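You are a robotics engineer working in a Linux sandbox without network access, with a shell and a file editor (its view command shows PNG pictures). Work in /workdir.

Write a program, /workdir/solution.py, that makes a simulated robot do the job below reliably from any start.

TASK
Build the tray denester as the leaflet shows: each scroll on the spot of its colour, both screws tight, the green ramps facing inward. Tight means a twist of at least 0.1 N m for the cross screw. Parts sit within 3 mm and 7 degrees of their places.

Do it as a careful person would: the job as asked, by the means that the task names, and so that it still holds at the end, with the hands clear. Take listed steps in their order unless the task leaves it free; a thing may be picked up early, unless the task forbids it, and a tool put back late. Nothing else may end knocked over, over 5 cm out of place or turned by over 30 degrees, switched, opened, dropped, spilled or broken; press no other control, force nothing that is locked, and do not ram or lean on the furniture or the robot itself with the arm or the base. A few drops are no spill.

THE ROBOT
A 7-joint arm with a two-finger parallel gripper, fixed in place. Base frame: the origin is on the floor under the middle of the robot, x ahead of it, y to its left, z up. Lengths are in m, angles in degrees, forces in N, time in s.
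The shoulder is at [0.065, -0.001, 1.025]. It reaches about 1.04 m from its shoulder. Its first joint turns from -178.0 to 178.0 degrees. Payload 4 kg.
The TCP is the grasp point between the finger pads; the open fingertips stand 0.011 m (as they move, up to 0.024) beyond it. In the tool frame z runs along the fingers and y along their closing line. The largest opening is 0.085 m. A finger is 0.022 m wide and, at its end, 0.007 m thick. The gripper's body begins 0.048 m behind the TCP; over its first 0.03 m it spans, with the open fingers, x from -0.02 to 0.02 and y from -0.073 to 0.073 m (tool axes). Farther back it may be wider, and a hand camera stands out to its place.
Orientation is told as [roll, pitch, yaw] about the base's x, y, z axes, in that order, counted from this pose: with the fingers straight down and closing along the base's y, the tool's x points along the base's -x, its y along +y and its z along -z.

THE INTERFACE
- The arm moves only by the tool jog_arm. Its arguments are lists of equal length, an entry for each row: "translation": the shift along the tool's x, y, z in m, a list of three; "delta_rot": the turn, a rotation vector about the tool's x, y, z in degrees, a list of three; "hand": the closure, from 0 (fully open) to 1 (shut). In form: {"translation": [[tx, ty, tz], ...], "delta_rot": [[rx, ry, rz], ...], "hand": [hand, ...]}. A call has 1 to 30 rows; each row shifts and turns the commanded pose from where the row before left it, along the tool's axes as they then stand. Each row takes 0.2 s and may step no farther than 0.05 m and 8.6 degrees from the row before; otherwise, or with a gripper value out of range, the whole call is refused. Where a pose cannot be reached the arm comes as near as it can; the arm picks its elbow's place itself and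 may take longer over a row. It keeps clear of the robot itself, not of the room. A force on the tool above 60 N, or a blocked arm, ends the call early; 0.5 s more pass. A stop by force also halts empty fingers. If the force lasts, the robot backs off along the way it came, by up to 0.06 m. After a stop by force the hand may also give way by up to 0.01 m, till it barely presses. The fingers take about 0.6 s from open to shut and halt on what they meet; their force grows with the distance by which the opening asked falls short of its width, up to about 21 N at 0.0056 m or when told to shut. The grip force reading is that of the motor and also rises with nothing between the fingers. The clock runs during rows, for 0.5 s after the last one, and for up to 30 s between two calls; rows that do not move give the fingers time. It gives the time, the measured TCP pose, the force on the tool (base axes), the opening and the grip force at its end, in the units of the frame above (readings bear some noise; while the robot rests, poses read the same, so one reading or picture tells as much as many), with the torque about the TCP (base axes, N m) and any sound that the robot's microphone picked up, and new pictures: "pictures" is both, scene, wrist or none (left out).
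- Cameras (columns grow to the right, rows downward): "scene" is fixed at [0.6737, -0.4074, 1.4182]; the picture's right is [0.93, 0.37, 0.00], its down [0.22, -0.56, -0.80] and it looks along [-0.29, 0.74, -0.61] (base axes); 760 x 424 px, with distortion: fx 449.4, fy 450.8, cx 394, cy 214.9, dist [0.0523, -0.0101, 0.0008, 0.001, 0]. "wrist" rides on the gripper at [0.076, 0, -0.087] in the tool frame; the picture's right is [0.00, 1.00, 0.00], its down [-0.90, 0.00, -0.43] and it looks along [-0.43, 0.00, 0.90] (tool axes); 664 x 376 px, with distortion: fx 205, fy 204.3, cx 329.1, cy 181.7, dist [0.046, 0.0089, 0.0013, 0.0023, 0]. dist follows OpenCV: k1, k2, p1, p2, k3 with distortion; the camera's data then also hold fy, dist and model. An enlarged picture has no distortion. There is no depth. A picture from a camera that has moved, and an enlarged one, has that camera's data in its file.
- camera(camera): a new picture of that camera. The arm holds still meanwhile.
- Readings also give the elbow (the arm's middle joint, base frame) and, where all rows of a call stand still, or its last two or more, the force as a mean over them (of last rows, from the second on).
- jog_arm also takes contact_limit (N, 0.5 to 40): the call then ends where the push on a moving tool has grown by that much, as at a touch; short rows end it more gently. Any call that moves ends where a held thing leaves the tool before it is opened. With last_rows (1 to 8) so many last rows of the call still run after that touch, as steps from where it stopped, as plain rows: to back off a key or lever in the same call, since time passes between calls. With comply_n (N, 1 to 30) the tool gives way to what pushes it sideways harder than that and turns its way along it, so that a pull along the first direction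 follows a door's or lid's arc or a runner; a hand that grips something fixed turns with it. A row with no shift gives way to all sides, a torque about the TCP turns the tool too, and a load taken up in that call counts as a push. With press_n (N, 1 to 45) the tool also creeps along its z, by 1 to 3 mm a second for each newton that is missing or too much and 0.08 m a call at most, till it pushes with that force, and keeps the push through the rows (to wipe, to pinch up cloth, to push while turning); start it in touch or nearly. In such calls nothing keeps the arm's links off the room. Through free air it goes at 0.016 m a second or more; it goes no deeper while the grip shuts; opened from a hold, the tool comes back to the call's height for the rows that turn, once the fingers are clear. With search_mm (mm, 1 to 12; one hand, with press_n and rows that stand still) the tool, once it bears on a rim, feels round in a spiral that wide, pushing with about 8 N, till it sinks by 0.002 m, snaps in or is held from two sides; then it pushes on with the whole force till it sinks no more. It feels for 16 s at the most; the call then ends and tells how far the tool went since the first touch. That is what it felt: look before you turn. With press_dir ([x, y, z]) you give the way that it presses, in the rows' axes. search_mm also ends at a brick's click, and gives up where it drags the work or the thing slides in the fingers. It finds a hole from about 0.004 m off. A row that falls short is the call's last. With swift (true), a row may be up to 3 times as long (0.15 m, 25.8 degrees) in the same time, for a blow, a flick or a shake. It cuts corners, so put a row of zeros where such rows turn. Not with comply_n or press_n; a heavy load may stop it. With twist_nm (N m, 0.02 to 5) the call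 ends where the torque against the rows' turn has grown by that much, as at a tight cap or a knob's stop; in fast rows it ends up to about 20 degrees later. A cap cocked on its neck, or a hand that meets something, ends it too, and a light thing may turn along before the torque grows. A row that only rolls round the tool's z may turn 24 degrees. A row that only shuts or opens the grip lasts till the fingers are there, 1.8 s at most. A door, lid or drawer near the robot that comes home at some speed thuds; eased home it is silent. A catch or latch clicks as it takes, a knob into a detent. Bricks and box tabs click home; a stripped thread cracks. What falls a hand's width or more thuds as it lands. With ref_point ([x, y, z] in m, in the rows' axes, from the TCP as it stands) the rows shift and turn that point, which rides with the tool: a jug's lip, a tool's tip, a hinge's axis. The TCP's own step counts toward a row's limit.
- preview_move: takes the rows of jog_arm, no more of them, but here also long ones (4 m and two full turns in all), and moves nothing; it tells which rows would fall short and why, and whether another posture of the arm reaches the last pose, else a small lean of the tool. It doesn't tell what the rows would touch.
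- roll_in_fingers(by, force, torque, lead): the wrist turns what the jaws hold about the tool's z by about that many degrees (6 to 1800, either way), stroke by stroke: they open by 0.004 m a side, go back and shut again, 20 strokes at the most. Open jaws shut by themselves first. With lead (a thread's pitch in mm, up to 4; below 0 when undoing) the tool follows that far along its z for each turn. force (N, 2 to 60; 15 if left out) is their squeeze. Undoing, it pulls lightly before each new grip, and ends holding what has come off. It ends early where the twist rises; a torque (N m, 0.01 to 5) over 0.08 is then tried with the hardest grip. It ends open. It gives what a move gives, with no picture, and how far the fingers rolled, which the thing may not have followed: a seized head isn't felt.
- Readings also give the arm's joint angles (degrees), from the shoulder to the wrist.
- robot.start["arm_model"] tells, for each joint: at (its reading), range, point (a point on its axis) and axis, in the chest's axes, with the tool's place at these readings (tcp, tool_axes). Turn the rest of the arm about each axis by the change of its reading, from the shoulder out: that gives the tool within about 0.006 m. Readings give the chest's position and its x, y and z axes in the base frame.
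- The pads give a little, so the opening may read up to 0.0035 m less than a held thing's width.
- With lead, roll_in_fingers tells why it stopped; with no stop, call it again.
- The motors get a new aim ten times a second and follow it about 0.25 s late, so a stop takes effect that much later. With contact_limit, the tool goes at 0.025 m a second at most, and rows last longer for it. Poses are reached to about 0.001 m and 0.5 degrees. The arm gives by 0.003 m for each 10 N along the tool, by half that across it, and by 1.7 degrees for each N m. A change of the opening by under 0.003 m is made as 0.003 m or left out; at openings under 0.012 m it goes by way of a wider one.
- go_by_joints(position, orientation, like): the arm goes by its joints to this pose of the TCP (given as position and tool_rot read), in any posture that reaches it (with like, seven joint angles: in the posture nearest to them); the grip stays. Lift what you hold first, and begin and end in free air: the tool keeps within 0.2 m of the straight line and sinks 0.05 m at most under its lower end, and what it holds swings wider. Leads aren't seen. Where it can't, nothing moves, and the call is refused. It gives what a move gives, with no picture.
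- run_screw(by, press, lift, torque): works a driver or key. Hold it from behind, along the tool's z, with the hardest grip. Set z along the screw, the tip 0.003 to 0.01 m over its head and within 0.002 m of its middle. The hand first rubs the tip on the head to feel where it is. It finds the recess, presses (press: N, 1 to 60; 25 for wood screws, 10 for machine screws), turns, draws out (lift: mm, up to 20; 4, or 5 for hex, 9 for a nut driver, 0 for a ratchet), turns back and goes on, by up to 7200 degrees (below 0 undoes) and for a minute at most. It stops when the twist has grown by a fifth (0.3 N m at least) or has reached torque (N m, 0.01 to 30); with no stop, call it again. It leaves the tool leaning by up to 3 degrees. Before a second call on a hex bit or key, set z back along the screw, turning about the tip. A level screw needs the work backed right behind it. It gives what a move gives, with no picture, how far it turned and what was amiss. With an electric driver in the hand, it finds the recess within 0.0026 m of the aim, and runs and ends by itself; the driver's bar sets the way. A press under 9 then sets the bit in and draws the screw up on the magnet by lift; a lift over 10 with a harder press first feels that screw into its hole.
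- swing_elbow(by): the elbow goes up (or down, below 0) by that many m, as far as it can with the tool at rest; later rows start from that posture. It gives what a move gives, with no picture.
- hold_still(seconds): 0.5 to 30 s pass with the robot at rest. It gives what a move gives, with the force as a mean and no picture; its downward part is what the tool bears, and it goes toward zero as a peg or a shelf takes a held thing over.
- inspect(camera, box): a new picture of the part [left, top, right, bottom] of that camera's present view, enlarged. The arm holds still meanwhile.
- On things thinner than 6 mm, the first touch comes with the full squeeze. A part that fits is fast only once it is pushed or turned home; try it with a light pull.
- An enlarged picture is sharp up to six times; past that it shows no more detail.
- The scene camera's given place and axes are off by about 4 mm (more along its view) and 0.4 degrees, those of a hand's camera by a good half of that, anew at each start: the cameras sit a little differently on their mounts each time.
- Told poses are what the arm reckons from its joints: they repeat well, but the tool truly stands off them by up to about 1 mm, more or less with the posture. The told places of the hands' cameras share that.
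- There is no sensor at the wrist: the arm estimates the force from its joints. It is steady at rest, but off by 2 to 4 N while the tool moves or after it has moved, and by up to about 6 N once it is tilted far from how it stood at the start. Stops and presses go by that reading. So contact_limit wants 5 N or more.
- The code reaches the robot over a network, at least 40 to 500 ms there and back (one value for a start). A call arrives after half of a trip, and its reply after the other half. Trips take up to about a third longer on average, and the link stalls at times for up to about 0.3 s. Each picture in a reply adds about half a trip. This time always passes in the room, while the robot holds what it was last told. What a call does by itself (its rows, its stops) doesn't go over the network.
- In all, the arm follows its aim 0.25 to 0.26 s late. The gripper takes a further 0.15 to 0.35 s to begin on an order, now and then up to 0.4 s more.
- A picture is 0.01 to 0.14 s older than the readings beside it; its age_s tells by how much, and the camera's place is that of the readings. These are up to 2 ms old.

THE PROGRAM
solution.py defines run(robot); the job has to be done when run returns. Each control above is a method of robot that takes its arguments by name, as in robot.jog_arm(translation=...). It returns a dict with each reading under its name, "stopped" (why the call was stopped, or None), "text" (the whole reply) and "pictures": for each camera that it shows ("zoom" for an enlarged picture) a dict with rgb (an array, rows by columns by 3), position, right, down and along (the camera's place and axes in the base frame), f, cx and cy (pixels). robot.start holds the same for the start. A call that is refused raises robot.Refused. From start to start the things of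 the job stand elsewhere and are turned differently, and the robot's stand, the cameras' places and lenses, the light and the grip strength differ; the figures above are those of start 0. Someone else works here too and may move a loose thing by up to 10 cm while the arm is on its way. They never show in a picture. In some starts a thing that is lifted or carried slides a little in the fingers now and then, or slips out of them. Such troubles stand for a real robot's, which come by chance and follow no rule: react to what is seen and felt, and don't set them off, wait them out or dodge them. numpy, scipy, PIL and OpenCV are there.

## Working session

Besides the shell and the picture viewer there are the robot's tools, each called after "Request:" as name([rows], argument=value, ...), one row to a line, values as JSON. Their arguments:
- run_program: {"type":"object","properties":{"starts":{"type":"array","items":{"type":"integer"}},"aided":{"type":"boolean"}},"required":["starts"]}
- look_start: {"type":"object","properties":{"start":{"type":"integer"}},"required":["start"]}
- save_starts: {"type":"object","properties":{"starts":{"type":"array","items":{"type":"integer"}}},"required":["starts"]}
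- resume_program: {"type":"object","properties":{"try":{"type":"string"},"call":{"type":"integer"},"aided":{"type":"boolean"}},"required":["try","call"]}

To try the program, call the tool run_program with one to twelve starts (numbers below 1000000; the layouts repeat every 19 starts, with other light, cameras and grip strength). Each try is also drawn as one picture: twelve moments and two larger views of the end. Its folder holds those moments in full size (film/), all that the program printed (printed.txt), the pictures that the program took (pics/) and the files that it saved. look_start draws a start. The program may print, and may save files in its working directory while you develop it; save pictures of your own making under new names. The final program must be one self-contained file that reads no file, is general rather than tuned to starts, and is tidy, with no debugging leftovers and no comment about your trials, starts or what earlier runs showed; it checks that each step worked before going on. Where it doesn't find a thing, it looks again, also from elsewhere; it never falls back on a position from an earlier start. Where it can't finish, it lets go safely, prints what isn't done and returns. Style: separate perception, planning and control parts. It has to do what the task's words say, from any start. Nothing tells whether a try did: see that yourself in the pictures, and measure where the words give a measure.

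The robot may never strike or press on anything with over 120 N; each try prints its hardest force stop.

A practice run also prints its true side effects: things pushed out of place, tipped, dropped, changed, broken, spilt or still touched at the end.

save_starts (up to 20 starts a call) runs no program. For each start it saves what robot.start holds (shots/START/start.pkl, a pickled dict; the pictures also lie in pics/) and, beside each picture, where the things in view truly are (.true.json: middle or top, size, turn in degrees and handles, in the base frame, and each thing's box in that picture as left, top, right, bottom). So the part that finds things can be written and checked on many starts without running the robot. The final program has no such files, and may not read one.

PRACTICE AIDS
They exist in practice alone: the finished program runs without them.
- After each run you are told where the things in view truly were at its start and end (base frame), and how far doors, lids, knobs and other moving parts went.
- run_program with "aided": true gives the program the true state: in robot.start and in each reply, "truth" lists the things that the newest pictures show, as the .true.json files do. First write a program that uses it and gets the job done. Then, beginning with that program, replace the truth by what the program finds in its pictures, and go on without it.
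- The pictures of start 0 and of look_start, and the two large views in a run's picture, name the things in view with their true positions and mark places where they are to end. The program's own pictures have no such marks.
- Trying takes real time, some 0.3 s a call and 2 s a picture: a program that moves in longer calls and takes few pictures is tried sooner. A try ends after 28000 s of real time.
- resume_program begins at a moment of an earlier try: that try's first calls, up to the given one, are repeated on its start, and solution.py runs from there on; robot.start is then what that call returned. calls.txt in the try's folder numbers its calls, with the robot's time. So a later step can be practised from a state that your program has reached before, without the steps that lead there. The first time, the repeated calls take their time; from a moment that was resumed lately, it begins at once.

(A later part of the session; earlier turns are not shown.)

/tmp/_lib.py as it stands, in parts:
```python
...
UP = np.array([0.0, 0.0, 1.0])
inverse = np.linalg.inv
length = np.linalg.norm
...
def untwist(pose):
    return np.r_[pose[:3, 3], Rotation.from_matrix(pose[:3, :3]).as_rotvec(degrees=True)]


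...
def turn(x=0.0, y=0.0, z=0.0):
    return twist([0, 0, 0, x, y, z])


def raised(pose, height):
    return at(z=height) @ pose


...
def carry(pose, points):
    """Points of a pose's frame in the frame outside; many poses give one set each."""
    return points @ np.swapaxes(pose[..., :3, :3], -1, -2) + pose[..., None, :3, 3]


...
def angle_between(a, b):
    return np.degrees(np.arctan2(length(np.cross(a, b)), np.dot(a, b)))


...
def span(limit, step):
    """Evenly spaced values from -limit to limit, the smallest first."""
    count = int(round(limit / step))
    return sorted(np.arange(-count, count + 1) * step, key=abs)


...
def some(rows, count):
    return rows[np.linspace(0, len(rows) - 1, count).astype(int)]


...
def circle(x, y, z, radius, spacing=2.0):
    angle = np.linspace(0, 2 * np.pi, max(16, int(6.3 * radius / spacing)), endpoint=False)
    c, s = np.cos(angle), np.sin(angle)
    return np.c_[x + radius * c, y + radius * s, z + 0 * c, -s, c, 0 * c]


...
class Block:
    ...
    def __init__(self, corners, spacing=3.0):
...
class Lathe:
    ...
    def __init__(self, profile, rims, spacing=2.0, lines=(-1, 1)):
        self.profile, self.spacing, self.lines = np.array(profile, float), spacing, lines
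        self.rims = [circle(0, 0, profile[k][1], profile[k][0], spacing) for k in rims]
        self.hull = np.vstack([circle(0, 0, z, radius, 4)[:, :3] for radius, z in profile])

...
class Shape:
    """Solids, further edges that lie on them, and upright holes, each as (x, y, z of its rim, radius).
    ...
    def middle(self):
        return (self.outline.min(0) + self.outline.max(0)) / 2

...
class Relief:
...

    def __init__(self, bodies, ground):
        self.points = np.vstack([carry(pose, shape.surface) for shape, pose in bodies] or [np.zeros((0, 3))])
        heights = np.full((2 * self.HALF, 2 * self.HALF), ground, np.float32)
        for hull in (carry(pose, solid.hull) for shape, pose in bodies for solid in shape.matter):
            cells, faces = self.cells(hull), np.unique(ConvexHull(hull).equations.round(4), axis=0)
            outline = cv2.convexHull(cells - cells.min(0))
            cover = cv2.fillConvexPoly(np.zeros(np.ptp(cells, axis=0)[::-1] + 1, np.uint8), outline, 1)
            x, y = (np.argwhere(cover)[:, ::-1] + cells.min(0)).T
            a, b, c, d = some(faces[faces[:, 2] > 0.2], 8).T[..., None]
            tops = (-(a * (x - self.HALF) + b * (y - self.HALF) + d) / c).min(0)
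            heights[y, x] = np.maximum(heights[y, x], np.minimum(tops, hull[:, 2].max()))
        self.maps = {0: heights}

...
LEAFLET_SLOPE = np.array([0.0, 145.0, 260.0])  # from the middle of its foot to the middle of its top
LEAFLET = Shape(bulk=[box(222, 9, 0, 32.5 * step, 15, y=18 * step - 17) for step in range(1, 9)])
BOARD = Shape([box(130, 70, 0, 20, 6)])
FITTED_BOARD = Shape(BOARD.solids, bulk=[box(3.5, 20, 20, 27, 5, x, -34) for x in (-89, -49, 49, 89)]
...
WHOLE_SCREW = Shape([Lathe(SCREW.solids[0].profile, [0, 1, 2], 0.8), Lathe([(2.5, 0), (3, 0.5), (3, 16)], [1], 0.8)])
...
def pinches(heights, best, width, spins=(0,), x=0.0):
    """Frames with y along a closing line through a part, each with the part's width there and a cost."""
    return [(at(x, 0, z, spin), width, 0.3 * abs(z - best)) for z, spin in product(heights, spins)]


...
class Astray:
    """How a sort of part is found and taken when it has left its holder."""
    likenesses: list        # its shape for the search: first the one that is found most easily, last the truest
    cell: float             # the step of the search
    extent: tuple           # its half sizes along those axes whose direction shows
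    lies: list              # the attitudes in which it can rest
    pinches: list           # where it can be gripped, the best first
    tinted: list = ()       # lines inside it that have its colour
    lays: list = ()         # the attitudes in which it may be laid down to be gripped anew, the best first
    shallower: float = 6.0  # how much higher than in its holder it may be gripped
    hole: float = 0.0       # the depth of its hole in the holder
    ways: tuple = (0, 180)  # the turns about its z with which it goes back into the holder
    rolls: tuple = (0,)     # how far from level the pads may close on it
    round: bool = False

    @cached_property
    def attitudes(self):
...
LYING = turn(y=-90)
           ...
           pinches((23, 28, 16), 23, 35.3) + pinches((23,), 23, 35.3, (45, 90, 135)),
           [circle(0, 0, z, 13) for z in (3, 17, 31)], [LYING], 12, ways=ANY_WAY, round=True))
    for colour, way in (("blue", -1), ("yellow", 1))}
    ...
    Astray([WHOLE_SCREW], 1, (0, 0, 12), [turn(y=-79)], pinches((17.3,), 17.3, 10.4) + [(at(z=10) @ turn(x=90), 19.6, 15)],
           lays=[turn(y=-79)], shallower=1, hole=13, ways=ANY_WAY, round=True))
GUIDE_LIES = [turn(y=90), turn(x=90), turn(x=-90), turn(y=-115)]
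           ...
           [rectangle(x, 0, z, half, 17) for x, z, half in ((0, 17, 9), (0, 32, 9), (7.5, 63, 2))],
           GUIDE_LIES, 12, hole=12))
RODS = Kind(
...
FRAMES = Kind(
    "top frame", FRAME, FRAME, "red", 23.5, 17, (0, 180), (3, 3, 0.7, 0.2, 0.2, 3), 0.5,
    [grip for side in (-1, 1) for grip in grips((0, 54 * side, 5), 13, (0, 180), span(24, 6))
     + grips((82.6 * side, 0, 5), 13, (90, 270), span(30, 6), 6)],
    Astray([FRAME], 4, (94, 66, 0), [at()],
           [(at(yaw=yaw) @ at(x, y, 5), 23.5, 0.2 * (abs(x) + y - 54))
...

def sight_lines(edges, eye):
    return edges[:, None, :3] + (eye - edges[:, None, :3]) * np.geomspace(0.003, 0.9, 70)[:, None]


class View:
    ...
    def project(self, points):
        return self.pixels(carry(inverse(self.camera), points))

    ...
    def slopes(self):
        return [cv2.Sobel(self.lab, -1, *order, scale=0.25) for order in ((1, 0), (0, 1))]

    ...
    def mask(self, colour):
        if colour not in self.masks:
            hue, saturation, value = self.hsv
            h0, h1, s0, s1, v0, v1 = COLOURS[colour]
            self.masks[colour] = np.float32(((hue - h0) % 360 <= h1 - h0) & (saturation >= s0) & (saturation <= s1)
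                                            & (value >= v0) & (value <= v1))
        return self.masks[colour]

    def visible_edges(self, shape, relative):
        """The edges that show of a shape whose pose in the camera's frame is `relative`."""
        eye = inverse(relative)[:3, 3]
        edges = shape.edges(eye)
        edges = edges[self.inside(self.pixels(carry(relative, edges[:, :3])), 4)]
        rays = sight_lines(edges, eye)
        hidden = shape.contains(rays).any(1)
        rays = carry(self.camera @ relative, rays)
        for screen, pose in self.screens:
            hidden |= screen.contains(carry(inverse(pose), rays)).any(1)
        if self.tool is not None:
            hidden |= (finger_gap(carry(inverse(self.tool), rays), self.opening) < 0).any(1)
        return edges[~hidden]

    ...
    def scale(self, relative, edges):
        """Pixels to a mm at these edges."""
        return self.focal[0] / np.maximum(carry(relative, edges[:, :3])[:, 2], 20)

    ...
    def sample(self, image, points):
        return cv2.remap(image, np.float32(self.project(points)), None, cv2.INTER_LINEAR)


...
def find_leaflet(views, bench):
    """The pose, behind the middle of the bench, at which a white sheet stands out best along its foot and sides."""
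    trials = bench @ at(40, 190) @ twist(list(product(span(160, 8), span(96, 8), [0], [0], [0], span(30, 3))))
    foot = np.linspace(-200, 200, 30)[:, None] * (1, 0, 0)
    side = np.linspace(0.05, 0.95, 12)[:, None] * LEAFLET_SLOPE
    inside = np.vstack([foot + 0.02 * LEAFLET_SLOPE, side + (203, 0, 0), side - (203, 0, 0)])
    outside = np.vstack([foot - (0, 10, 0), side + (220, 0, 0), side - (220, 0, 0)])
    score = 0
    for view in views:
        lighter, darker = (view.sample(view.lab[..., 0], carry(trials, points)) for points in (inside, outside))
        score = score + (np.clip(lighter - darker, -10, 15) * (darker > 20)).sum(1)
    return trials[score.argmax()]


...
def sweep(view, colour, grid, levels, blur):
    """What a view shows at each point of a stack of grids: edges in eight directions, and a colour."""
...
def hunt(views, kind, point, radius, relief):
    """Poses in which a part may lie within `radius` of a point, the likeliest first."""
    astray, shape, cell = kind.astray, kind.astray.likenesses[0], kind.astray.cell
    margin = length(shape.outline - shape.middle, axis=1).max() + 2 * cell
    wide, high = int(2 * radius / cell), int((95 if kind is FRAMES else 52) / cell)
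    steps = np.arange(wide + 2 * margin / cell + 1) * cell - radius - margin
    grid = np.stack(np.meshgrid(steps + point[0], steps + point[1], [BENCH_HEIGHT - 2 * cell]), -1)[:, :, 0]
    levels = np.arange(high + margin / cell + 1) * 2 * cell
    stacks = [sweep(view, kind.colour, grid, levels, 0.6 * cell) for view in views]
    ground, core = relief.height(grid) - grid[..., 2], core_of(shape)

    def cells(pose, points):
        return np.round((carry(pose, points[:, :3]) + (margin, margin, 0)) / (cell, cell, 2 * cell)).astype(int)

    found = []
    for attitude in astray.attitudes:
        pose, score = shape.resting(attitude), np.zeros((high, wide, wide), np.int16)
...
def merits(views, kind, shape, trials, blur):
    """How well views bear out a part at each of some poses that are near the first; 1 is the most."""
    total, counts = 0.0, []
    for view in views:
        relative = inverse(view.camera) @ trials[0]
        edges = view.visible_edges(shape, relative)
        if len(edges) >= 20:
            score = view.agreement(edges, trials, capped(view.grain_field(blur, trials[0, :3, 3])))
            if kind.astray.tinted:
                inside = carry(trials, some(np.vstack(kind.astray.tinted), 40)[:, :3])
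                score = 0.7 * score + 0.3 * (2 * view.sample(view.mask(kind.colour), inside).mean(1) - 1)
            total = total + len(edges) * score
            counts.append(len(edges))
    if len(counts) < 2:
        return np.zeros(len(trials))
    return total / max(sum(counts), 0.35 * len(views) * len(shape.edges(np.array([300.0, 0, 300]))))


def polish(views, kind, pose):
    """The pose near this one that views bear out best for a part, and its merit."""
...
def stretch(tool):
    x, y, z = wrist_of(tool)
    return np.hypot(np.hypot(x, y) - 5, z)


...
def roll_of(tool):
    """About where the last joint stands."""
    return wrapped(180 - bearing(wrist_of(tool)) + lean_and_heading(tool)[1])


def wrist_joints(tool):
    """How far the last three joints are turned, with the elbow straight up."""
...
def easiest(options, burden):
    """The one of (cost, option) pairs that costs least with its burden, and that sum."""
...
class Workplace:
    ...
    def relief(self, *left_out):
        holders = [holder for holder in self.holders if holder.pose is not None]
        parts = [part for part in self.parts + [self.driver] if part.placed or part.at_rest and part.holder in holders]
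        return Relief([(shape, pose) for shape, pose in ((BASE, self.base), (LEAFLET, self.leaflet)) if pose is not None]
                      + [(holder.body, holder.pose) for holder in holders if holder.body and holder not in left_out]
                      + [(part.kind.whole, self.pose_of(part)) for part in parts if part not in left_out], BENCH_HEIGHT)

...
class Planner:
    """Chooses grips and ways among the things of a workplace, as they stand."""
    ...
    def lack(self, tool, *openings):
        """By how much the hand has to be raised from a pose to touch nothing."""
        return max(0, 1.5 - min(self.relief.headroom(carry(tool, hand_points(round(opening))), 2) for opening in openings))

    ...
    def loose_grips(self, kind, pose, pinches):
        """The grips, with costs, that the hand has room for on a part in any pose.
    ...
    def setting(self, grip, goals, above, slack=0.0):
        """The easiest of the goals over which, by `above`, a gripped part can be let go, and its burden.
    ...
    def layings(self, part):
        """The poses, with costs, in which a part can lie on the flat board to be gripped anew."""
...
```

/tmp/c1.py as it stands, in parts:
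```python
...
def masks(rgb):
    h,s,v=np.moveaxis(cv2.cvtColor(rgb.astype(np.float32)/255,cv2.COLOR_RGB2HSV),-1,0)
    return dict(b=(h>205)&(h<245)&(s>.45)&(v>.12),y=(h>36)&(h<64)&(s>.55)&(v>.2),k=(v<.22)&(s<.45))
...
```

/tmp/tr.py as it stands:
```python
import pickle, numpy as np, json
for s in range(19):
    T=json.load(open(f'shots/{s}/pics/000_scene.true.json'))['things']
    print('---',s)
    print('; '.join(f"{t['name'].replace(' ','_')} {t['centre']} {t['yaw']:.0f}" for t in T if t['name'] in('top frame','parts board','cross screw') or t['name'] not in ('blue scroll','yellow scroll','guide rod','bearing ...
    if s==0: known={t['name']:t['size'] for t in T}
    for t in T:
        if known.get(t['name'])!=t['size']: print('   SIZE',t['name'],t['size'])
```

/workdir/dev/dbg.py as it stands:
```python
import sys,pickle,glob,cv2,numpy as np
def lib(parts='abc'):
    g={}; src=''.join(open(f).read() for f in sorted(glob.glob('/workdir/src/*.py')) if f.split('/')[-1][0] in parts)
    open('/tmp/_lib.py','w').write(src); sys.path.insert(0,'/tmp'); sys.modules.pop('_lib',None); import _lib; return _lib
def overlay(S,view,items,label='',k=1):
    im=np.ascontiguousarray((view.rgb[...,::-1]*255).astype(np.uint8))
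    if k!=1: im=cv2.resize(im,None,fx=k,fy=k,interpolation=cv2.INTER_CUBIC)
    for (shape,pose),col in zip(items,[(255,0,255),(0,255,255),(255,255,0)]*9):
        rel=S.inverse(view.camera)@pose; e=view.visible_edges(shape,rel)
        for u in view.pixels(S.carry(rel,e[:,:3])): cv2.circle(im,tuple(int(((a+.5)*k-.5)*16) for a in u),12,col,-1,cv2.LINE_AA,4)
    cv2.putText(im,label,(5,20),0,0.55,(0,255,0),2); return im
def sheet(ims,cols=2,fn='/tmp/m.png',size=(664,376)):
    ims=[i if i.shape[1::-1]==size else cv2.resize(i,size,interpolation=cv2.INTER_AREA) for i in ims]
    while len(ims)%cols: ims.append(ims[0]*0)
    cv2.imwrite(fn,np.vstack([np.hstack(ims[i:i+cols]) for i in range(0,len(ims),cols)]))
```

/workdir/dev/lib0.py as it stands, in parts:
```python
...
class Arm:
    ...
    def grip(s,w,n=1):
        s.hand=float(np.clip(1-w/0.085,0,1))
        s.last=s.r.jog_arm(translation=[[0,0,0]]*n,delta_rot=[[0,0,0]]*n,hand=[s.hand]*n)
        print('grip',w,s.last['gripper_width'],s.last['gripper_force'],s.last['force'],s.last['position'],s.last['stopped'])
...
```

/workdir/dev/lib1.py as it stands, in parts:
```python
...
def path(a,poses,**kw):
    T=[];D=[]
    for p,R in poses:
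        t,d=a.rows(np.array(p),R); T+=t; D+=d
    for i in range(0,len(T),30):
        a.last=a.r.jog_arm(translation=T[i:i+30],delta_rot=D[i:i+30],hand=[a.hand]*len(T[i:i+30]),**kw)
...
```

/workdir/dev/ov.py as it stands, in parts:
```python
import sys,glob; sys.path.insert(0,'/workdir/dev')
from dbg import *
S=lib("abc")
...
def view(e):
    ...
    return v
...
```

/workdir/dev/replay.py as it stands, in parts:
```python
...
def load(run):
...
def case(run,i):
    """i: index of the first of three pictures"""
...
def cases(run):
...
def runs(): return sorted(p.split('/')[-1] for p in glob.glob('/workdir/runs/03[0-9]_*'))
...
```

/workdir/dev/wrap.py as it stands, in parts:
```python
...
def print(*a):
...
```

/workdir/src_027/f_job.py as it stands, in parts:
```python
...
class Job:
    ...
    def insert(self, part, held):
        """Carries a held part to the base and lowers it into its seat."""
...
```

View /tmp/m.png

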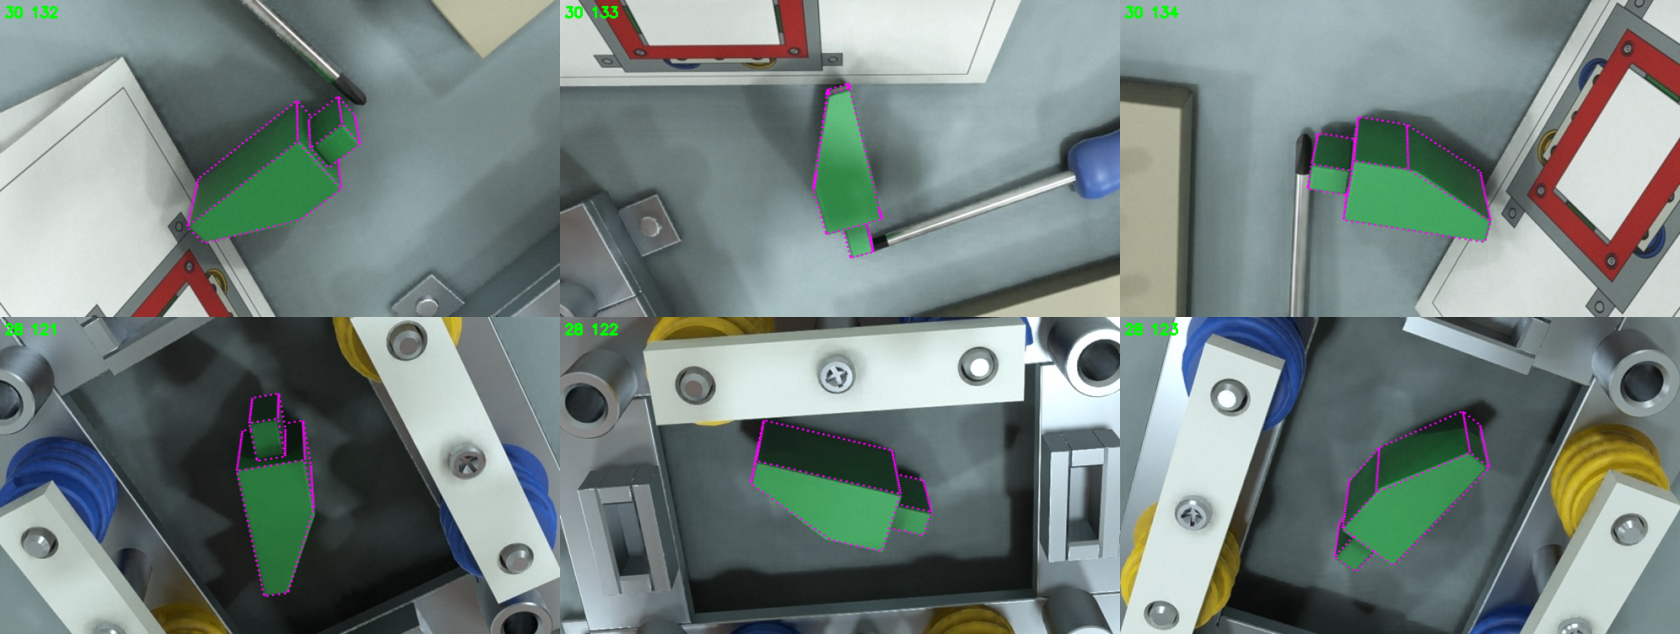

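```bash
cd /workdir; cat > /tmp/t1.py <<'EOF'
import sys; sys.path.insert(0,'/workdir/dev')
from replay import *
views,w,part,r,T=case('030_start30',132); pose=r['found'][0][1]; pl=Planner(w,part)
grips=pl.loose_grips(part.kind,pose,part.kind.astray.pinches)
homes=w.homes(part)
def why(grip,goal,above):
    tool=raised(goal,above)@inverse(grip.held); lean=angle_between(tool[:3,2],-UP)
    return 'lean%.0f str%.0f lack%.1f j%s roll%.0f'%(lean,stretch(tool),pl.lack(tool,grip.width+9,grip.width),np.round(wrist_joints(tool)),roll_of(tool))
n=0
for c,g in sorted(grips,key=lambda x:x[0]):
    if angle_between((homes[0][1]@inverse(g.held))[:3,2],-UP)<66:
        n+=1
        if n<4: print(round(c),[why(g,h,5.4) for _,h in homes])
print(n)
lay=pl.layings(part); print(len(lay))
g=sorted(grips,key=lambda x:x[0])[0][1]
for _ in range(8):
    g,_c=easiest(sorted(grips,key=lambda p:p[0])[:12],lambda g:pl.setting(g,lay,0)[1]); goal,_=pl.setting(g,lay,0)
    gg=pl.loose_grips(part.kind,goal,part.kind.astray.pinches[:2])
    up=[(c,x) for c,x in gg if angle_between((homes[0][1]@inverse(x.held))[:3,2],-UP)<66]
    print(np.round(untwist(inverse(w.stage.pose)@goal)),len(gg),len(up),[why(x,h,5.4) for c,x in sorted(up,key=lambda p:p[0])[:1] for _,h in homes[:2]])
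    lay=[(c,o) for c,o in lay if not np.allclose(o[:3,:3],goal[:3,:3])]
EOF
python /tmp/t1.py
```

```text
0
144
[ -5. -51.  40. -81. -47.  47.] 48 0 []
[  5. -51.  40. -81.  47. -47.] 87 0 []
[-33. -68.  40. -90.  -0.   0.] 52 0 []
[-49. -63.  40. -88.  24. -24.] 76 0 []
[132. -35.  40. -69. -69.  69.] 65 13 ['lean63 str461 lack0.0 j[118.  53. 162.] roll52', 'lean63 str928 lack114.7 j[ 34. 141. 142.] roll-157']
[-17. -63.  40. -88. -24.  24.] 10 0 []
[  0. -35.  40. -69.  69. -69.] 28 16 ['lean63 str461 lack0.0 j[118.  53. 162.] roll52', 'lean63 str928 lack114.7 j[ 34. 141. 142.] roll-157']Traceback (most recent call last):
  File "/tmp/t1.py", line 18, in <module>
    g,_c=easiest(sorted(grips,key=lambda p:p[0])[:12],lambda g:pl.setting(g,lay,0)[1]); goal,_=pl.setting(g,lay,0)
                                                                                               ~~~~~~~~~~^^^^^^^^^
  File "/tmp/_lib.py", line 1370, in setting
    return easiest(goals, burden)
  File "/tmp/_lib.py", line 1169, in easiest
    cost += burden(option)
            ~~~~~~^^^^^^^^
  File "/tmp/_lib.py", line 1364, in burden
    tool, opening = raised(goal, above) @ inverse(grip.held), grip.width + RELEASE_GAP
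                                                  ^^^^^^^^^
AttributeError: 'NoneType' object has no attribute 'held'
```

```bash
cd /workdir; for f in runs/0[123]*/log.txt; do if grep -q "left the tool\|has slipped" $f; then echo "### $f"; grep -n "has slipped" -B3 $f | grep -v " fit " | cut -c1-130 | head -8; fi; done 2>/dev/null | head -90; ls runs | wc -l
```

```text
### runs/022_start0/log.txt
### runs/022_start2/log.txt
### runs/027_start11/log.txt
### runs/027_start4/log.txt
### runs/027_start8/log.txt
### runs/029_start11/log.txt
363-351 t866  go<move [441.4, 483.2, 966.5] [-1.0, 73.7, -46.0] w32.0 F [0.1, -0.8, -0.3] j [-22, 55, -48, 89, 118]   
364-352 t871  go<travel [588.8, 316.4, 850.3] [-27.7, -0.3, -129.8] w32.0 F [0.0, -0.9, 0.6] j [11, 42, -32, 91, 38]   
365-353 t875  go<travel [791.6, 165.8, 815.2] [6.6, 24.1, 136.4] w0.0 F [1.3, -1.4, 2.2] j [46, 20, -20, 81, -61] STOP stopped in 
366:>> The driver: it has slipped from the fingers.
### runs/029_start4/log.txt
334-325 t763  open_to<close_on [604.8, 68.1, 820.5] [0.2, 0.0, -57.3] w40.0 F [0.2, -1.3, 0.7] j [-8, 82, 7, 52, 110]   
335-326 t764  go<move [604.3, 68.6, 850.1] [0.2, 0.0, -57.3] w40.0 F [0.7, -0.9, -0.6] j [-8, 80, 7, 56, 110]   
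336-327 t766  go<travel [572.5, 133.0, 850.4] [0.2, 0.0, -84.7] w19.6 F [1.9, -1.4, -1.0] j [-1, 85, 1, 53, 79] STOP stopped in ro
337:>> The end guide: it has slipped from the fingers.
### runs/030_start20/log.txt
240-217 t675  open_to<close_on [703.9, -320.5, 766.9] [-2.9, 0.0, 63.7] w33.1 F [-0.4, 1.0, 1.0] j [19, 33, -19, 73, -83]   
241-218 t677  go<move [703.4, -320.5, 784.6] [-2.9, 0.1, 63.8] w32.8 F [-0.3, 0.0, -0.9] j [19, 33, -19, 75, -83]   
242-219 t680  go<_t [694.8, -250.7, 812.9] [-3.5, -8.4, 99.8] w0.0 F [1.1, 0.1, 1.1] j [12, 37, -20, 79, -48] STOP stopped in row 
243:>> The driver: it has slipped from the fingers.
### runs/030_start21/log.txt
### runs/030_start26/log.txt
89-86 t158  open_to<close_on [87.3, 488.6, 793.6] [0.1, -0.2, -8.8] w35.3 F [1.3, 0.2, 2.3] j [-26, 96, 26, 45, 62]   
90-87 t159  go<move [87.3, 488.1, 811.9] [0.1, -0.1, -8.9] w35.3 F [3.3, 0.0, 0.1] j [-27, 95, 25, 47, 62]   
91-88 t163  go<travel [215.7, 350.2, 835.1] [-0.1, -0.3, -9.3] w7.9 F [-0.4, 0.4, -1.3] j [-30, 114, 24, 39, 80]   
92:>> The blue scroll: it has slipped from the fingers.
52
```

```bash
cd /workdir; cat dev/x_drops.py | cut -c1-200; cat dev/drops.py | cut -c1-220; ls runs/028_start1 | head -20; ls runs/028_start*/*.pkl
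```

```text
def _build(self):
    arm, eyes = self.arm, self.eyes
    rng = np.random.default_rng(int(abs(arm.pose[0, 3]) * 10))
    arm.lift_elbow(); self.find_base()
    P = self.parts
    def drop(name, above, load, obstacles, width, holder_pose, kindname):
        path = arch(arm.aim, above, carrying_height(arm.aim, above, load, obstacles))
        k = int(rng.uniform(0.15, 0.85) * len(path))
        rows = np.array([untwist(inverse(a) @ b) for a, b in zip([arm.aim] + path, path)])[:min(k + 2, 30)]
        op = 1 - (width + 13) / 85
        arm.call("jog_arm", path[len(rows) - 1], translation=(rows[:, :3] / 1000).tolist(), delta_rot=rows[:, 3:].tolist(), hand=[arm.closure if i < k else op for i in range(len(rows))])
        arm.closure = op; arm.follow([arm.aim])
        pt = np.r_[arm.pose[:2, 3], 775]
        _note('DROP', kindname, np.round(arm.pose[:3, 3]).tolist(), 'pic', _N[0])
        for pose in holder_pose:
            arm.travel(pose); eyes.wrist()
        _LOG[-1]['drop'] = (kindname, pt)
        for yaw in (-115, 0, 115):
            arm.travel(within_reach(at(*pt[:2], CLEAR_HEIGHT, bearing(pt - SHOULDER) + 180 + yaw) @ DOWN @ at(x=50)))
            eyes.wrist(Shape(marks=[circle(0, 0, 0, 95, 10)]), at(*pt), 0)
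    for i in (0, 1, 2, 3, 4, 5, 6, 7, 8, 9, 10, 11, 12, 14, 'd'):
        try:
            if i == 'd':
                width = DRIVER_WIDTH
            else:
                part = P[i]; width = part.kind.width
            arm.open_to(width + 13)
            bp = look_pose(self.base[:3, 3]); arm.travel(bp); eyes.wrist()
            if i == 'd':
                self.locate(self.driver); hp = arm.aim.copy()
                held = self.pick_driver()
                above = pivot_poses(self.base, held, 0)[0]
                drop('driver', above, carry(held, DRIVER.outline), self.obstacles(), width, [hp, bp], 'driver'); continue
            self.locate(part.holder); hp = arm.aim.copy(); kind = part.kind
            grip = plan_grip(kind, self.pose_of(part), self.base @ part.seat, self.obstacles(part))
            arm.travel(raised(self.pose_of(part) @ grip, HOVER))
            pose = self.look_at(kind, self.pose_of(part), kind.play)
            held = inverse(self.grasp(pose @ grip, kind.width, kind.name)) @ pose
            part.taken = True
            seat, _ = plan_seat(kind, self.base @ part.seat, inverse(held), self.obstacles(part))
            drop(kind.name, raised(seat @ inverse(held), kind.depth + 15), carry(held, (kind.whole or kind.shape).outline), self.obstacles(part), width, [hp, bp], kind.name)
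        except Exception as e:
            print('skip', i, repr(e)); arm.open_to(60); arm.rise(60)
Job.build = _build
import sys; sys.path.insert(0,'/workdir/dev')
from ov import *
from _lib import *
def cases(run):
    L=load(run); txt=open(glob.glob(f'/workdir/runs/{run}*')[0]+'/log.txt').read().strip().split('\n')[-1]
    base=twist(eval(txt[5:txt.index(' mount')])); mount=twist(eval(txt[txt.index('mount')+6:]))
    def V(e):
        p=dict(e['pic']); p['rgb']=cv2.imdecode(p['jpg'],1)
        tool=rigid(Rotation.from_euler('xyz',e['tool_rot'],degrees=True).as_matrix(),1000*np.array(e['position']))@DOWN
        return View(p,tool,mount,e['width']*1000)
    out=[]
    for i,e in enumerate(L):
        if 'drop' in e:
            def before(k):
                return next((V(x) for x in L[i-2::-1] if x['cam']=='wrist' and 'dist' in x['pic'] and length(np.array(x['position'])-L[k]['position'])<0.006),None)
            name,pt=e['drop']; T={}
            for x in L[i-1:i+4]:
                t=x['truth']; t=t['things'] if isinstance(t,dict) else t
                for y in t or []:
                    if name in y['name']: T[tuple(y['centre'])]=y
            out.append(dict(name=name,pt=pt,pairs=[(before(k),V(L[k])) for k in (i-1,i)],views=[V(x) for x in L[i+1:i+4]],truth=sorted(T.values(),key=lambda y:length(np.array(y['centre'][:2])*1000-pt[:2])),base=base))
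    return out
if __name__=='__main__':
    C=cases(sys.argv[1]); sheet([overlay(S,c['views'][1],[],'%d %s'%(i,c['name'])) for i,c in enumerate(C)],4,size=(440,249))
    for i,c in enumerate(C): print(i,c['name'],c['pt'].round(),[(y['centre'],y['yaw'],y['tilt']) for y in c['truth'][:1]])
calls.txt
film
film.png
log.pkl
log.txt
pics
printed.txt
solution.py
runs/028_start1/log.pkl
runs/028_start5/log.pkl
runs/028_start6/log.pkl
```

```bash
cd /workdir; cat > /tmp/t2.py <<'EOF'
import sys; sys.path.insert(0,'/workdir/dev')
from replay import *
ims=[]
for run,i in (('030_start36',78),('030_start21',117)):
    views,w,part,r,T=case(run,i); pose=r['found'][0][1]
    for v in views:
        u=v.project(carry(pose,WHOLE_SCREW.middle[None]))[0].astype(int)
        for items in ([],[(WHOLE_SCREW,pose)]):
            im=overlay(S,v,items,'',3); im=cv2.copyMakeBorder(im,300,300,300,300,0)
            ims.append(im[u[1]*3+300-180:u[1]*3+480,u[0]*3+120:u[0]*3+480])
sheet(ims,6,size=(280,280))
EOF
python /tmp/t2.py
```

```text
(no output)
```

View /tmp/m.png

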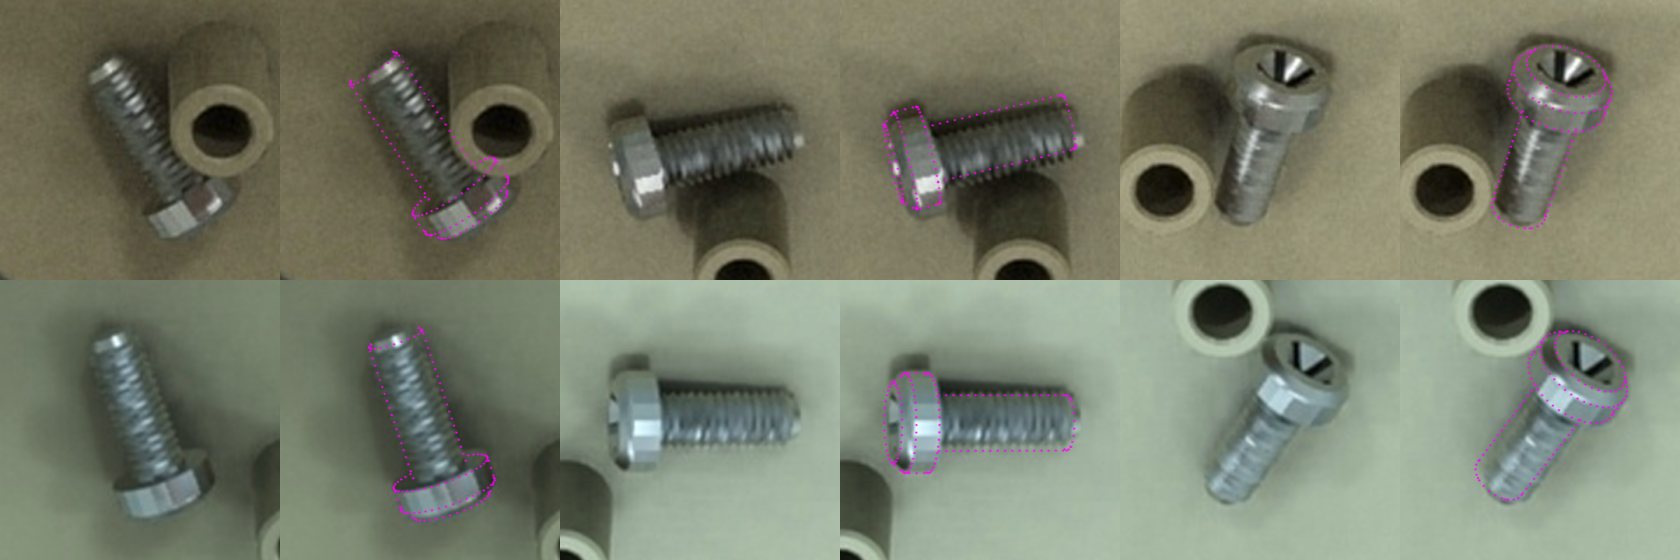

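```bash
cd /workdir; cp -r src src_030; cat > /tmp/t3.py <<'EOF'
import sys; sys.path.insert(0,'/workdir/dev')
from replay import *
ims=[]
for run,i in (('030_start36',75),('030_start36',78),('030_start21',95),('030_start21',117),('030_start37',63),('030_start37',81)):
    views,w,part,r,T=case(run,i); v=views[1]
    g=np.hypot(v.slopes[0][...,0],v.slopes[1][...,0])
    m=cv2.GaussianBlur(np.float32(g>v.grain),(0,0),2)
    print(v.grain, v.scale(inverse(v.camera),r['point'][None]))
    ims+= [overlay(S,v,[],run[-2:]+' %d'%i), np.uint8(np.dstack([m]*3)*255)]
sheet(ims,4,size=(440,249))
EOF
python /tmp/t3.py
```

```text
1.858389675617218 [2.29646773]
1.6291537880897522 [4.00913376]
1.5 [2.2955752]
1.5 [3.98002154]
1.8777692317962646 [2.17171496]
1.9032151997089386 [1.88027961]
```

View /tmp/m.png

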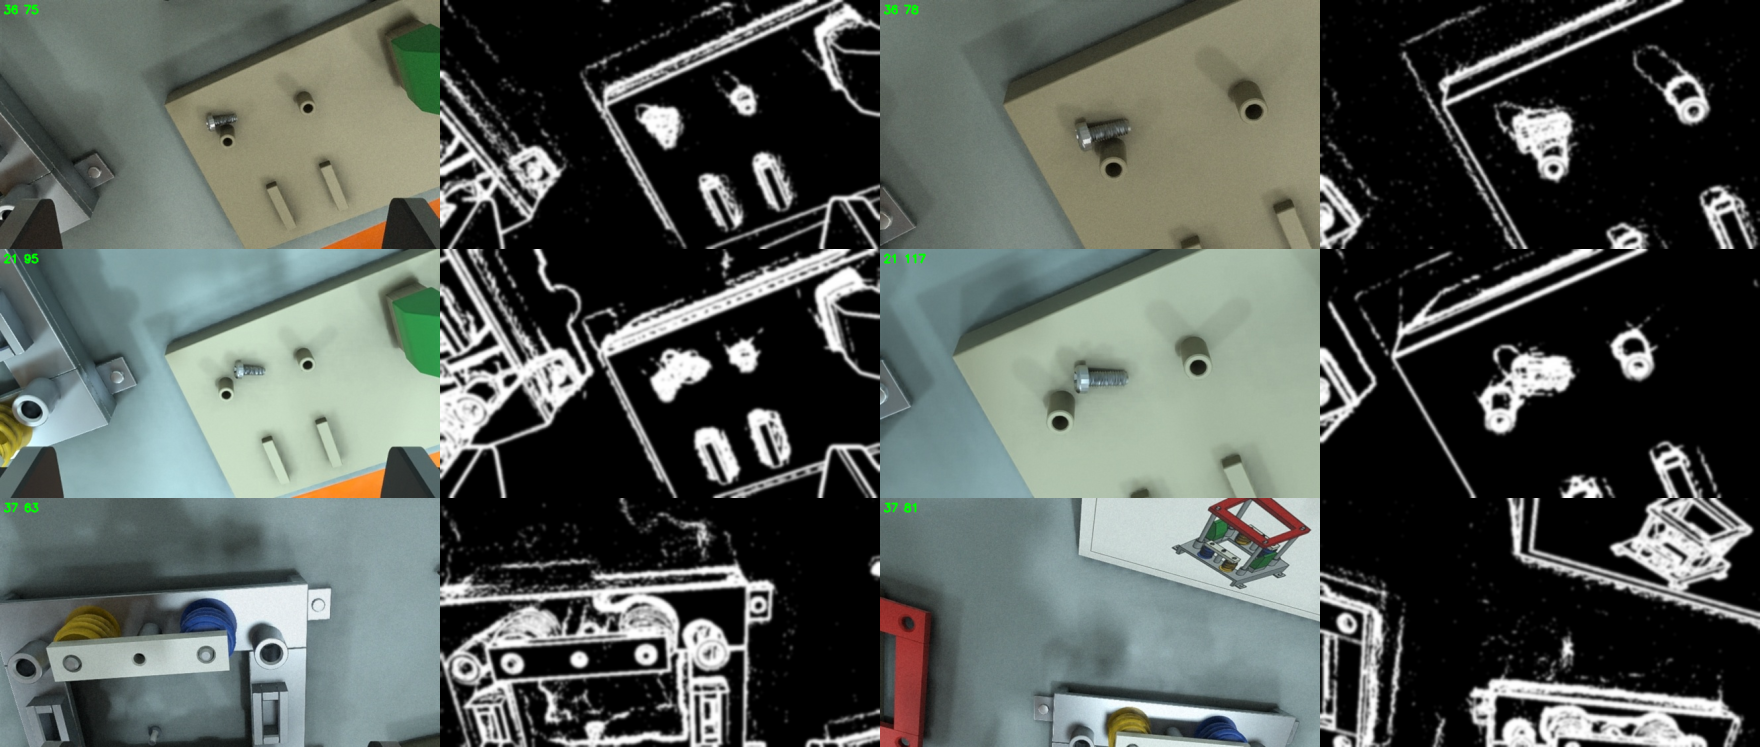

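```bash
cd /workdir; python - <<'EOF'
import re
def sub(f,a,b,n=1):
    s=open(f).read(); assert s.count(a)>=1,(f,a); open(f,'w').write(s.replace(a,b) if n==0 else s.replace(a,b,n))
A,B,C,D='src/a_geometry.py','src/b_kit.py','src/c_perception.py','src/d_planning.py'
sub(A,'''    def __init__(self, bodies, ground):
        self.points''','''    def __init__(self, bodies, ground):
        self.bodies = bodies
        self.points''')
sub(C,'''    def visible_edges(self, shape, relative):''','''    def discount(self, relief):
        """Lets known things hide what is behind them, and blots out their own edges and the leaflet's print."""
        self.screens, blot = [(relief, np.eye(4))], np.zeros(self.size[::-1], np.float32)
        for shape, pose in relief.bodies:
            relative = inverse(self.camera) @ pose
            if shape is LEAFLET:
                points = carry(relative, LEAFLET_FACE)
                pixels = self.pixels(points[points[:, 2] > 30])
                if len(pixels) > 2:
                    cv2.fillConvexPoly(blot, cv2.convexHull(np.int32(pixels)), 1)
                continue
            edges = self.visible_edges(Shape(shape.matter, shape.marks), relative)
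            if len(edges):
                ends = [self.pixels(carry(relative, edges[:, :3] + far * edges[:, 3:])) for far in (-2.5, 2.5)]
                width = 1 + int(2.5 * np.median(self.scale(relative, edges)))
                cv2.polylines(blot, np.int32(np.stack(ends, 1).round()), False, 1, width)
        self.masks["blot"] = blot
        self.masks["glint"] = np.float32(np.hypot(*(slope[..., 0] for slope in self.slopes)) > GL * self.grain) * (1 - blot)
        self.slopes = [slope * (1 - blot[..., None]) for slope in self.slopes]

    def visible_edges(self, shape, relative):''')
sub(C,'''    for view in views:
        view.screens = [(relief, np.eye(4))]
''','''    for view in views:
        view.discount(relief)
''')
sub(C,'def sight_lines','GL=1.5\nNEUTRAL=0.35\n\n\ndef sight_lines')
sub(B,'''BOARD = Shape(''','''LEAFLET_FACE = np.array([(x, -12, 0) + share * LEAFLET_SLOPE for x in span(220, 20) for share in np.linspace(0, 1, 12)])
BOARD = Shape(''')
sub(B,'''    lays: list = () ''','''    tint: str = ""          # what shows there instead, if it has no colour
    lays: list = () ''')
sub(B,"[circle(0, 0, z, 13) for z in (3, 17, 31)], [LYING], 12, ways","[circle(0, 0, z, 13) for z in (3, 17, 31)], lays=[LYING], shallower=12, ways")
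sub(B,"GUIDE_LIES, 12, hole=12","lays=GUIDE_LIES, shallower=12, hole=12")
sub(B,"           lays=[turn(y=-79)], shallower=1,","           [circle(0, 0, z, radius) for z, radius in ((2, 2), (7, 2), (12, 2), (18, 4))], \"glint\",\n           lays=[turn(y=-79)], shallower=1,")
sub(C,'view.sample(view.mask(kind.colour), inside)','view.sample(view.mask(kind.colour or kind.astray.tint), inside)')
sub(C,'sweep(view, kind.colour, grid','sweep(view, kind.colour or astray.tint, grid')
sub(C,'''            if kind.astray.tinted:
                inside''','''            score += NEUTRAL * view.sample(view.mask("blot"), carry(trials, some(edges, 40)[:, :3])).mean(1)
            if kind.astray.tinted:
                inside''')
EOF
cat > dev/ev.py <<'EOF'
import sys; sys.path.insert(0,'/workdir/dev')
from replay import *
import _lib,collections
def mid(k,p): return carry(p,k.whole.middle[None])[0]
def off(k,p,T): return min([length(mid(k,p)-1000*np.array(t['centre'])) for t in T if k.name.split()[-1] in t['name'] and ('rod' in k.name or 'rod' not in t['name'])] or [999])
if __name__=='__main__':
    kind=sys.argv[1]
    for a in sys.argv[2:]: exec('_lib.'+a)
    for run in runs():
        tr,fa=[],[]; seen=[]
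        for i in cases(run):
            r=load(run)[i+2]['rec']
            if kind not in r['kind'].split()[-1] or r['radius'] in (90,135,140) or not r['found']: continue
            m0,p0=r['found'][0]
            if any(length(p0[:3,3]-s)<10 for s in seen): continue
            seen.append(p0[:3,3])
            views,w,part,r,T=case(run,i); rel=w.relief(part.holder if part.kind is FRAMES else None)
            for v in views: v.discount(rel)
            p,m=polish(views,part.kind,p0); o=off(part.kind,p,T)
            (tr if o<8 else fa).append((round(m,2),round(m0,2),i))
        if tr or fa: print(run[-2:],'TRUE',' '.join('%.2f<%.2f(%d)'%x for x in tr),' FALSE',' '.join('%.2f<%.2f(%d)'%x for x in sorted(fa)[::-1][:6]),flush=True)
EOF
(time python dev/ev.py screw) 2>&1 | grep -v "^$\|user\|sys" & (for k in bar rod; do echo $k; python dev/ev.py $k; done) > /tmp/o2.txt 2>&1; wait; cat /tmp/o2.txt
```

```text
21 TRUE 0.59<0.55(117)  FALSE 0.33<0.62(265) 0.28<0.34(129) 0.27<0.38(421) 0.25<0.62(98) 0.24<0.37(294) 0.21<0.41(309)
36 TRUE 0.47<0.38(78)  FALSE 0.11<0.47(96) 0.04<0.25(122) 0.04<0.24(131) -0.02<0.30(81) -0.02<0.25(108) -0.03<0.34(90)
37 TRUE   FALSE 0.25<0.40(66) 0.23<0.29(234) 0.22<0.28(178) 0.17<0.49(111) 0.13<0.46(149) 0.12<0.33(137)
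real	0m38.871s
bar
28 TRUE 0.96<0.97(68) 0.92<0.99(76) 0.96<0.96(89)  FALSE 
32 TRUE   FALSE 0.47<0.61(115) 0.44<0.60(126) 0.43<0.59(63) 0.43<0.56(71) 0.41<0.56(47) 0.39<0.41(159)
37 TRUE 0.92<0.90(49)  FALSE 
rod
20 TRUE 0.78<0.80(237) 0.67<0.69(253)  FALSE 0.64<0.53(190) 0.60<0.59(220) 0.47<0.51(184) 0.43<0.48(143) 0.40<0.34(193) 0.38<0.44(173)
```

```bash
cd /workdir; (python dev/ev.py scroll) > /tmp/o1.txt 2>&1 & (for k in guide frame driver; do echo $k; python dev/ev.py $k; done) > /tmp/o2.txt 2>&1; wait; cat /tmp/o1.txt /tmp/o2.txt; cat > /tmp/t2.py <<'EOF'
import sys; sys.path.insert(0,'/workdir/dev')
from replay import *
ims=[]
for run,i in (('030_start20',190),('030_start20',220),('030_start32',115)):
    views,w,part,r,T=case(run,i); pose=r['found'][0][1]
    for v in views:
        v.discount(w.relief()); v.rgb=v.rgb*(1-0.4*v.masks['blot'][...,None]*np.float32([1,1,0]))
        ims.append(overlay(S,v,[(part.kind.whole,pose)],str(i)))
sheet(ims,3,size=(500,283))
EOF
python /tmp/t2.py
```

```text
20 TRUE 0.88<0.90(32)  FALSE 
21 TRUE 0.90<0.92(26) 0.90<0.95(34) 0.90<0.91(47) 0.90<0.91(60) 0.90<0.93(73)  FALSE 
26 TRUE 0.88<0.91(35)  FALSE 
28 TRUE 0.89<0.91(25) 0.89<0.92(42) 0.90<0.92(55)  FALSE 
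30 TRUE 0.76<0.77(55) 0.88<0.92(63) 0.89<0.90(72)  FALSE 0.76<0.79(35) 0.75<0.74(27)
33 TRUE 0.85<0.81(31) 0.86<0.89(39)  FALSE 
36 TRUE 0.84<0.85(23) 0.87<0.86(37) 0.86<0.88(45)  FALSE 
37 TRUE 0.87<0.88(27)  FALSE 
guide
26 TRUE 0.85<0.87(90)  FALSE 
28 TRUE 0.79<0.80(121)  FALSE 
30 TRUE 0.75<0.79(132)  FALSE 
33 TRUE 0.90<0.91(83) 0.57<0.58(98) 0.84<0.67(106) 0.85<0.86(114) 0.88<0.95(125) 0.88<0.96(138)  FALSE 
frame
26 TRUE 0.85<0.69(130) 0.94<0.97(138)  FALSE 
driver
20 TRUE 0.79<0.79(65) 0.79<0.81(82) 0.80<0.80(98)  FALSE 
26 TRUE 0.76<0.78(72) 0.81<0.81(80)  FALSE 
```

View /tmp/m.png

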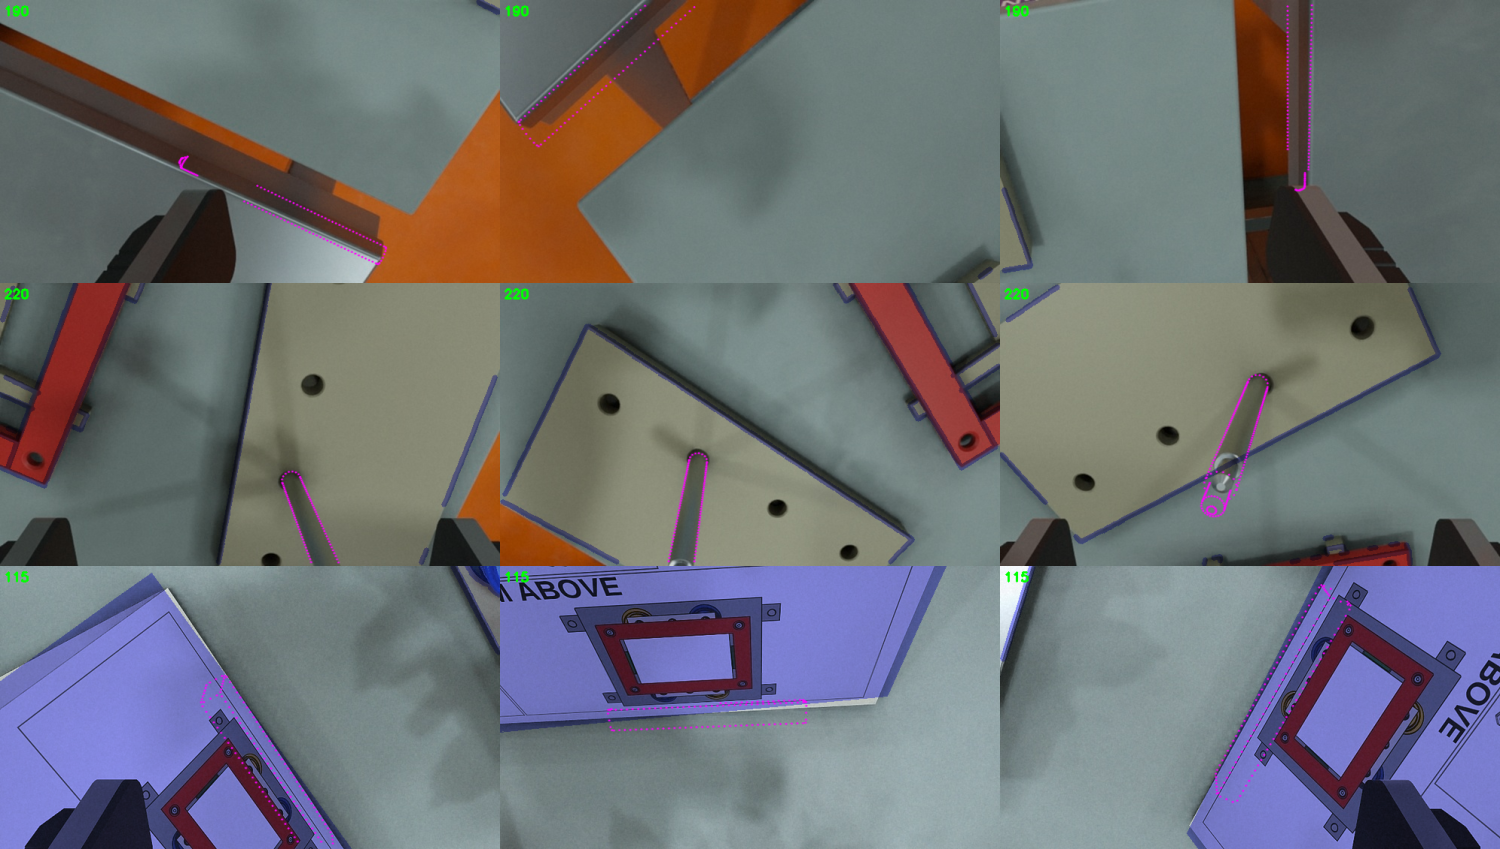

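```bash
cd /workdir; python dev/tr.py scroll 030_start30 | cut -c1-900;  cat > /tmp/t2.py <<'EOF'
import sys; sys.path.insert(0,'/workdir/dev')
from replay import *
ims=[]
for run,i in (('030_start30',27),('030_start30',35)):
    views,w,part,r,T=case(run,i); pose=r['found'][0][1]; print(T,[(round(m,2),p[:3,2].round(2)) for m,p in r['found']])
    for v in views:
        ims.append(overlay(S,v,[(part.kind.whole,pose)],str(i)))
sheet(ims,3,size=(500,283))
EOF
python /tmp/t2.py
```

```text
##### 030_start30
== PART 1 yellow scroll call 42
    DROP [-74,-41,62] | !!let go for practice. | p24r135 0.76 [500,418,760] z-0.63 off2 | p27r34 0.74 [512,414,772] z0.75 off16 | PLAN home w35/49 lean18 [-35,-8,-16,-38,22,-65] | set | p32r135 0.64 [214,486,798] z0.99 off14 | p35r34 0.79 [215,487,799] z0.99 off15 | !!the arm doesn't get there. | set | p42r135 0.80 [215,488,797] z0.99 off13 | p45r34 0.79 [213,488,798] z1.0 off14 | !!the arm doesn't get there. | set | p52r135 0.74 [246,480,780] z-0.0 off2 | p55r34 0.77 [247,480,779] z-0.04 off1 | PLAN home w35/48 lean45 [-234,-129,10,25,-90,24] | set | p60r135 0.87 [216,487,785] z1.0 off1 | p63r34 0.92 [216,487,785] z1.0 off1 | !!the fingers didn't close on  | p69r135 0.80 [274,459,786] z1.0 off3 | p72r34 0.90 [274,458,785] z1.0 off1 | PLAN home w35/48 lean27 [-220,-137,-9,1,1,148] | set | p77r135 0.88 [215,488,784] z1.0 off1 | p80r34 0.93 [214,488,785] z1.0 off1 | in
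[{'name': 'yellow scroll', 'centre': [0.502, 0.417, 0.76], 'size': [0.036, 0.036, 0.048], 'yaw': -175.0, 'tilt': 138, 'foot_top_z': [0.727, 0.792]}] [(np.float64(0.74), array([ 0.63, -0.22,  0.75])), (np.float64(0.74), array([ 0.61, -0.22,  0.76])), (np.float64(0.73), array([ 0.63, -0.2 ,  0.75])), (np.float64(0.72), array([ 0.61, -0.2 ,  0.77])), (np.float64(0.71), array([ 0.64, -0.16,  0.75]))]
[{'name': 'yellow scroll', 'centre': [0.215, 0.486, 0.784], 'size': [0.036, 0.036, 0.048], 'yaw': -167.0, 'tilt': 180, 'foot_top_z': [0.76, 0.808]}] [(np.float64(0.79), array([0.06, 0.09, 0.99])), (np.float64(0.64), array([-0.11, -0.01,  0.99])), (np.float64(0.63), array([-0.11, -0.01,  0.99])), (np.float64(0.63), array([-0.01, -0.05,  1.  ])), (np.float64(0.63), array([-0.05, -0.05,  1.  ]))]
```

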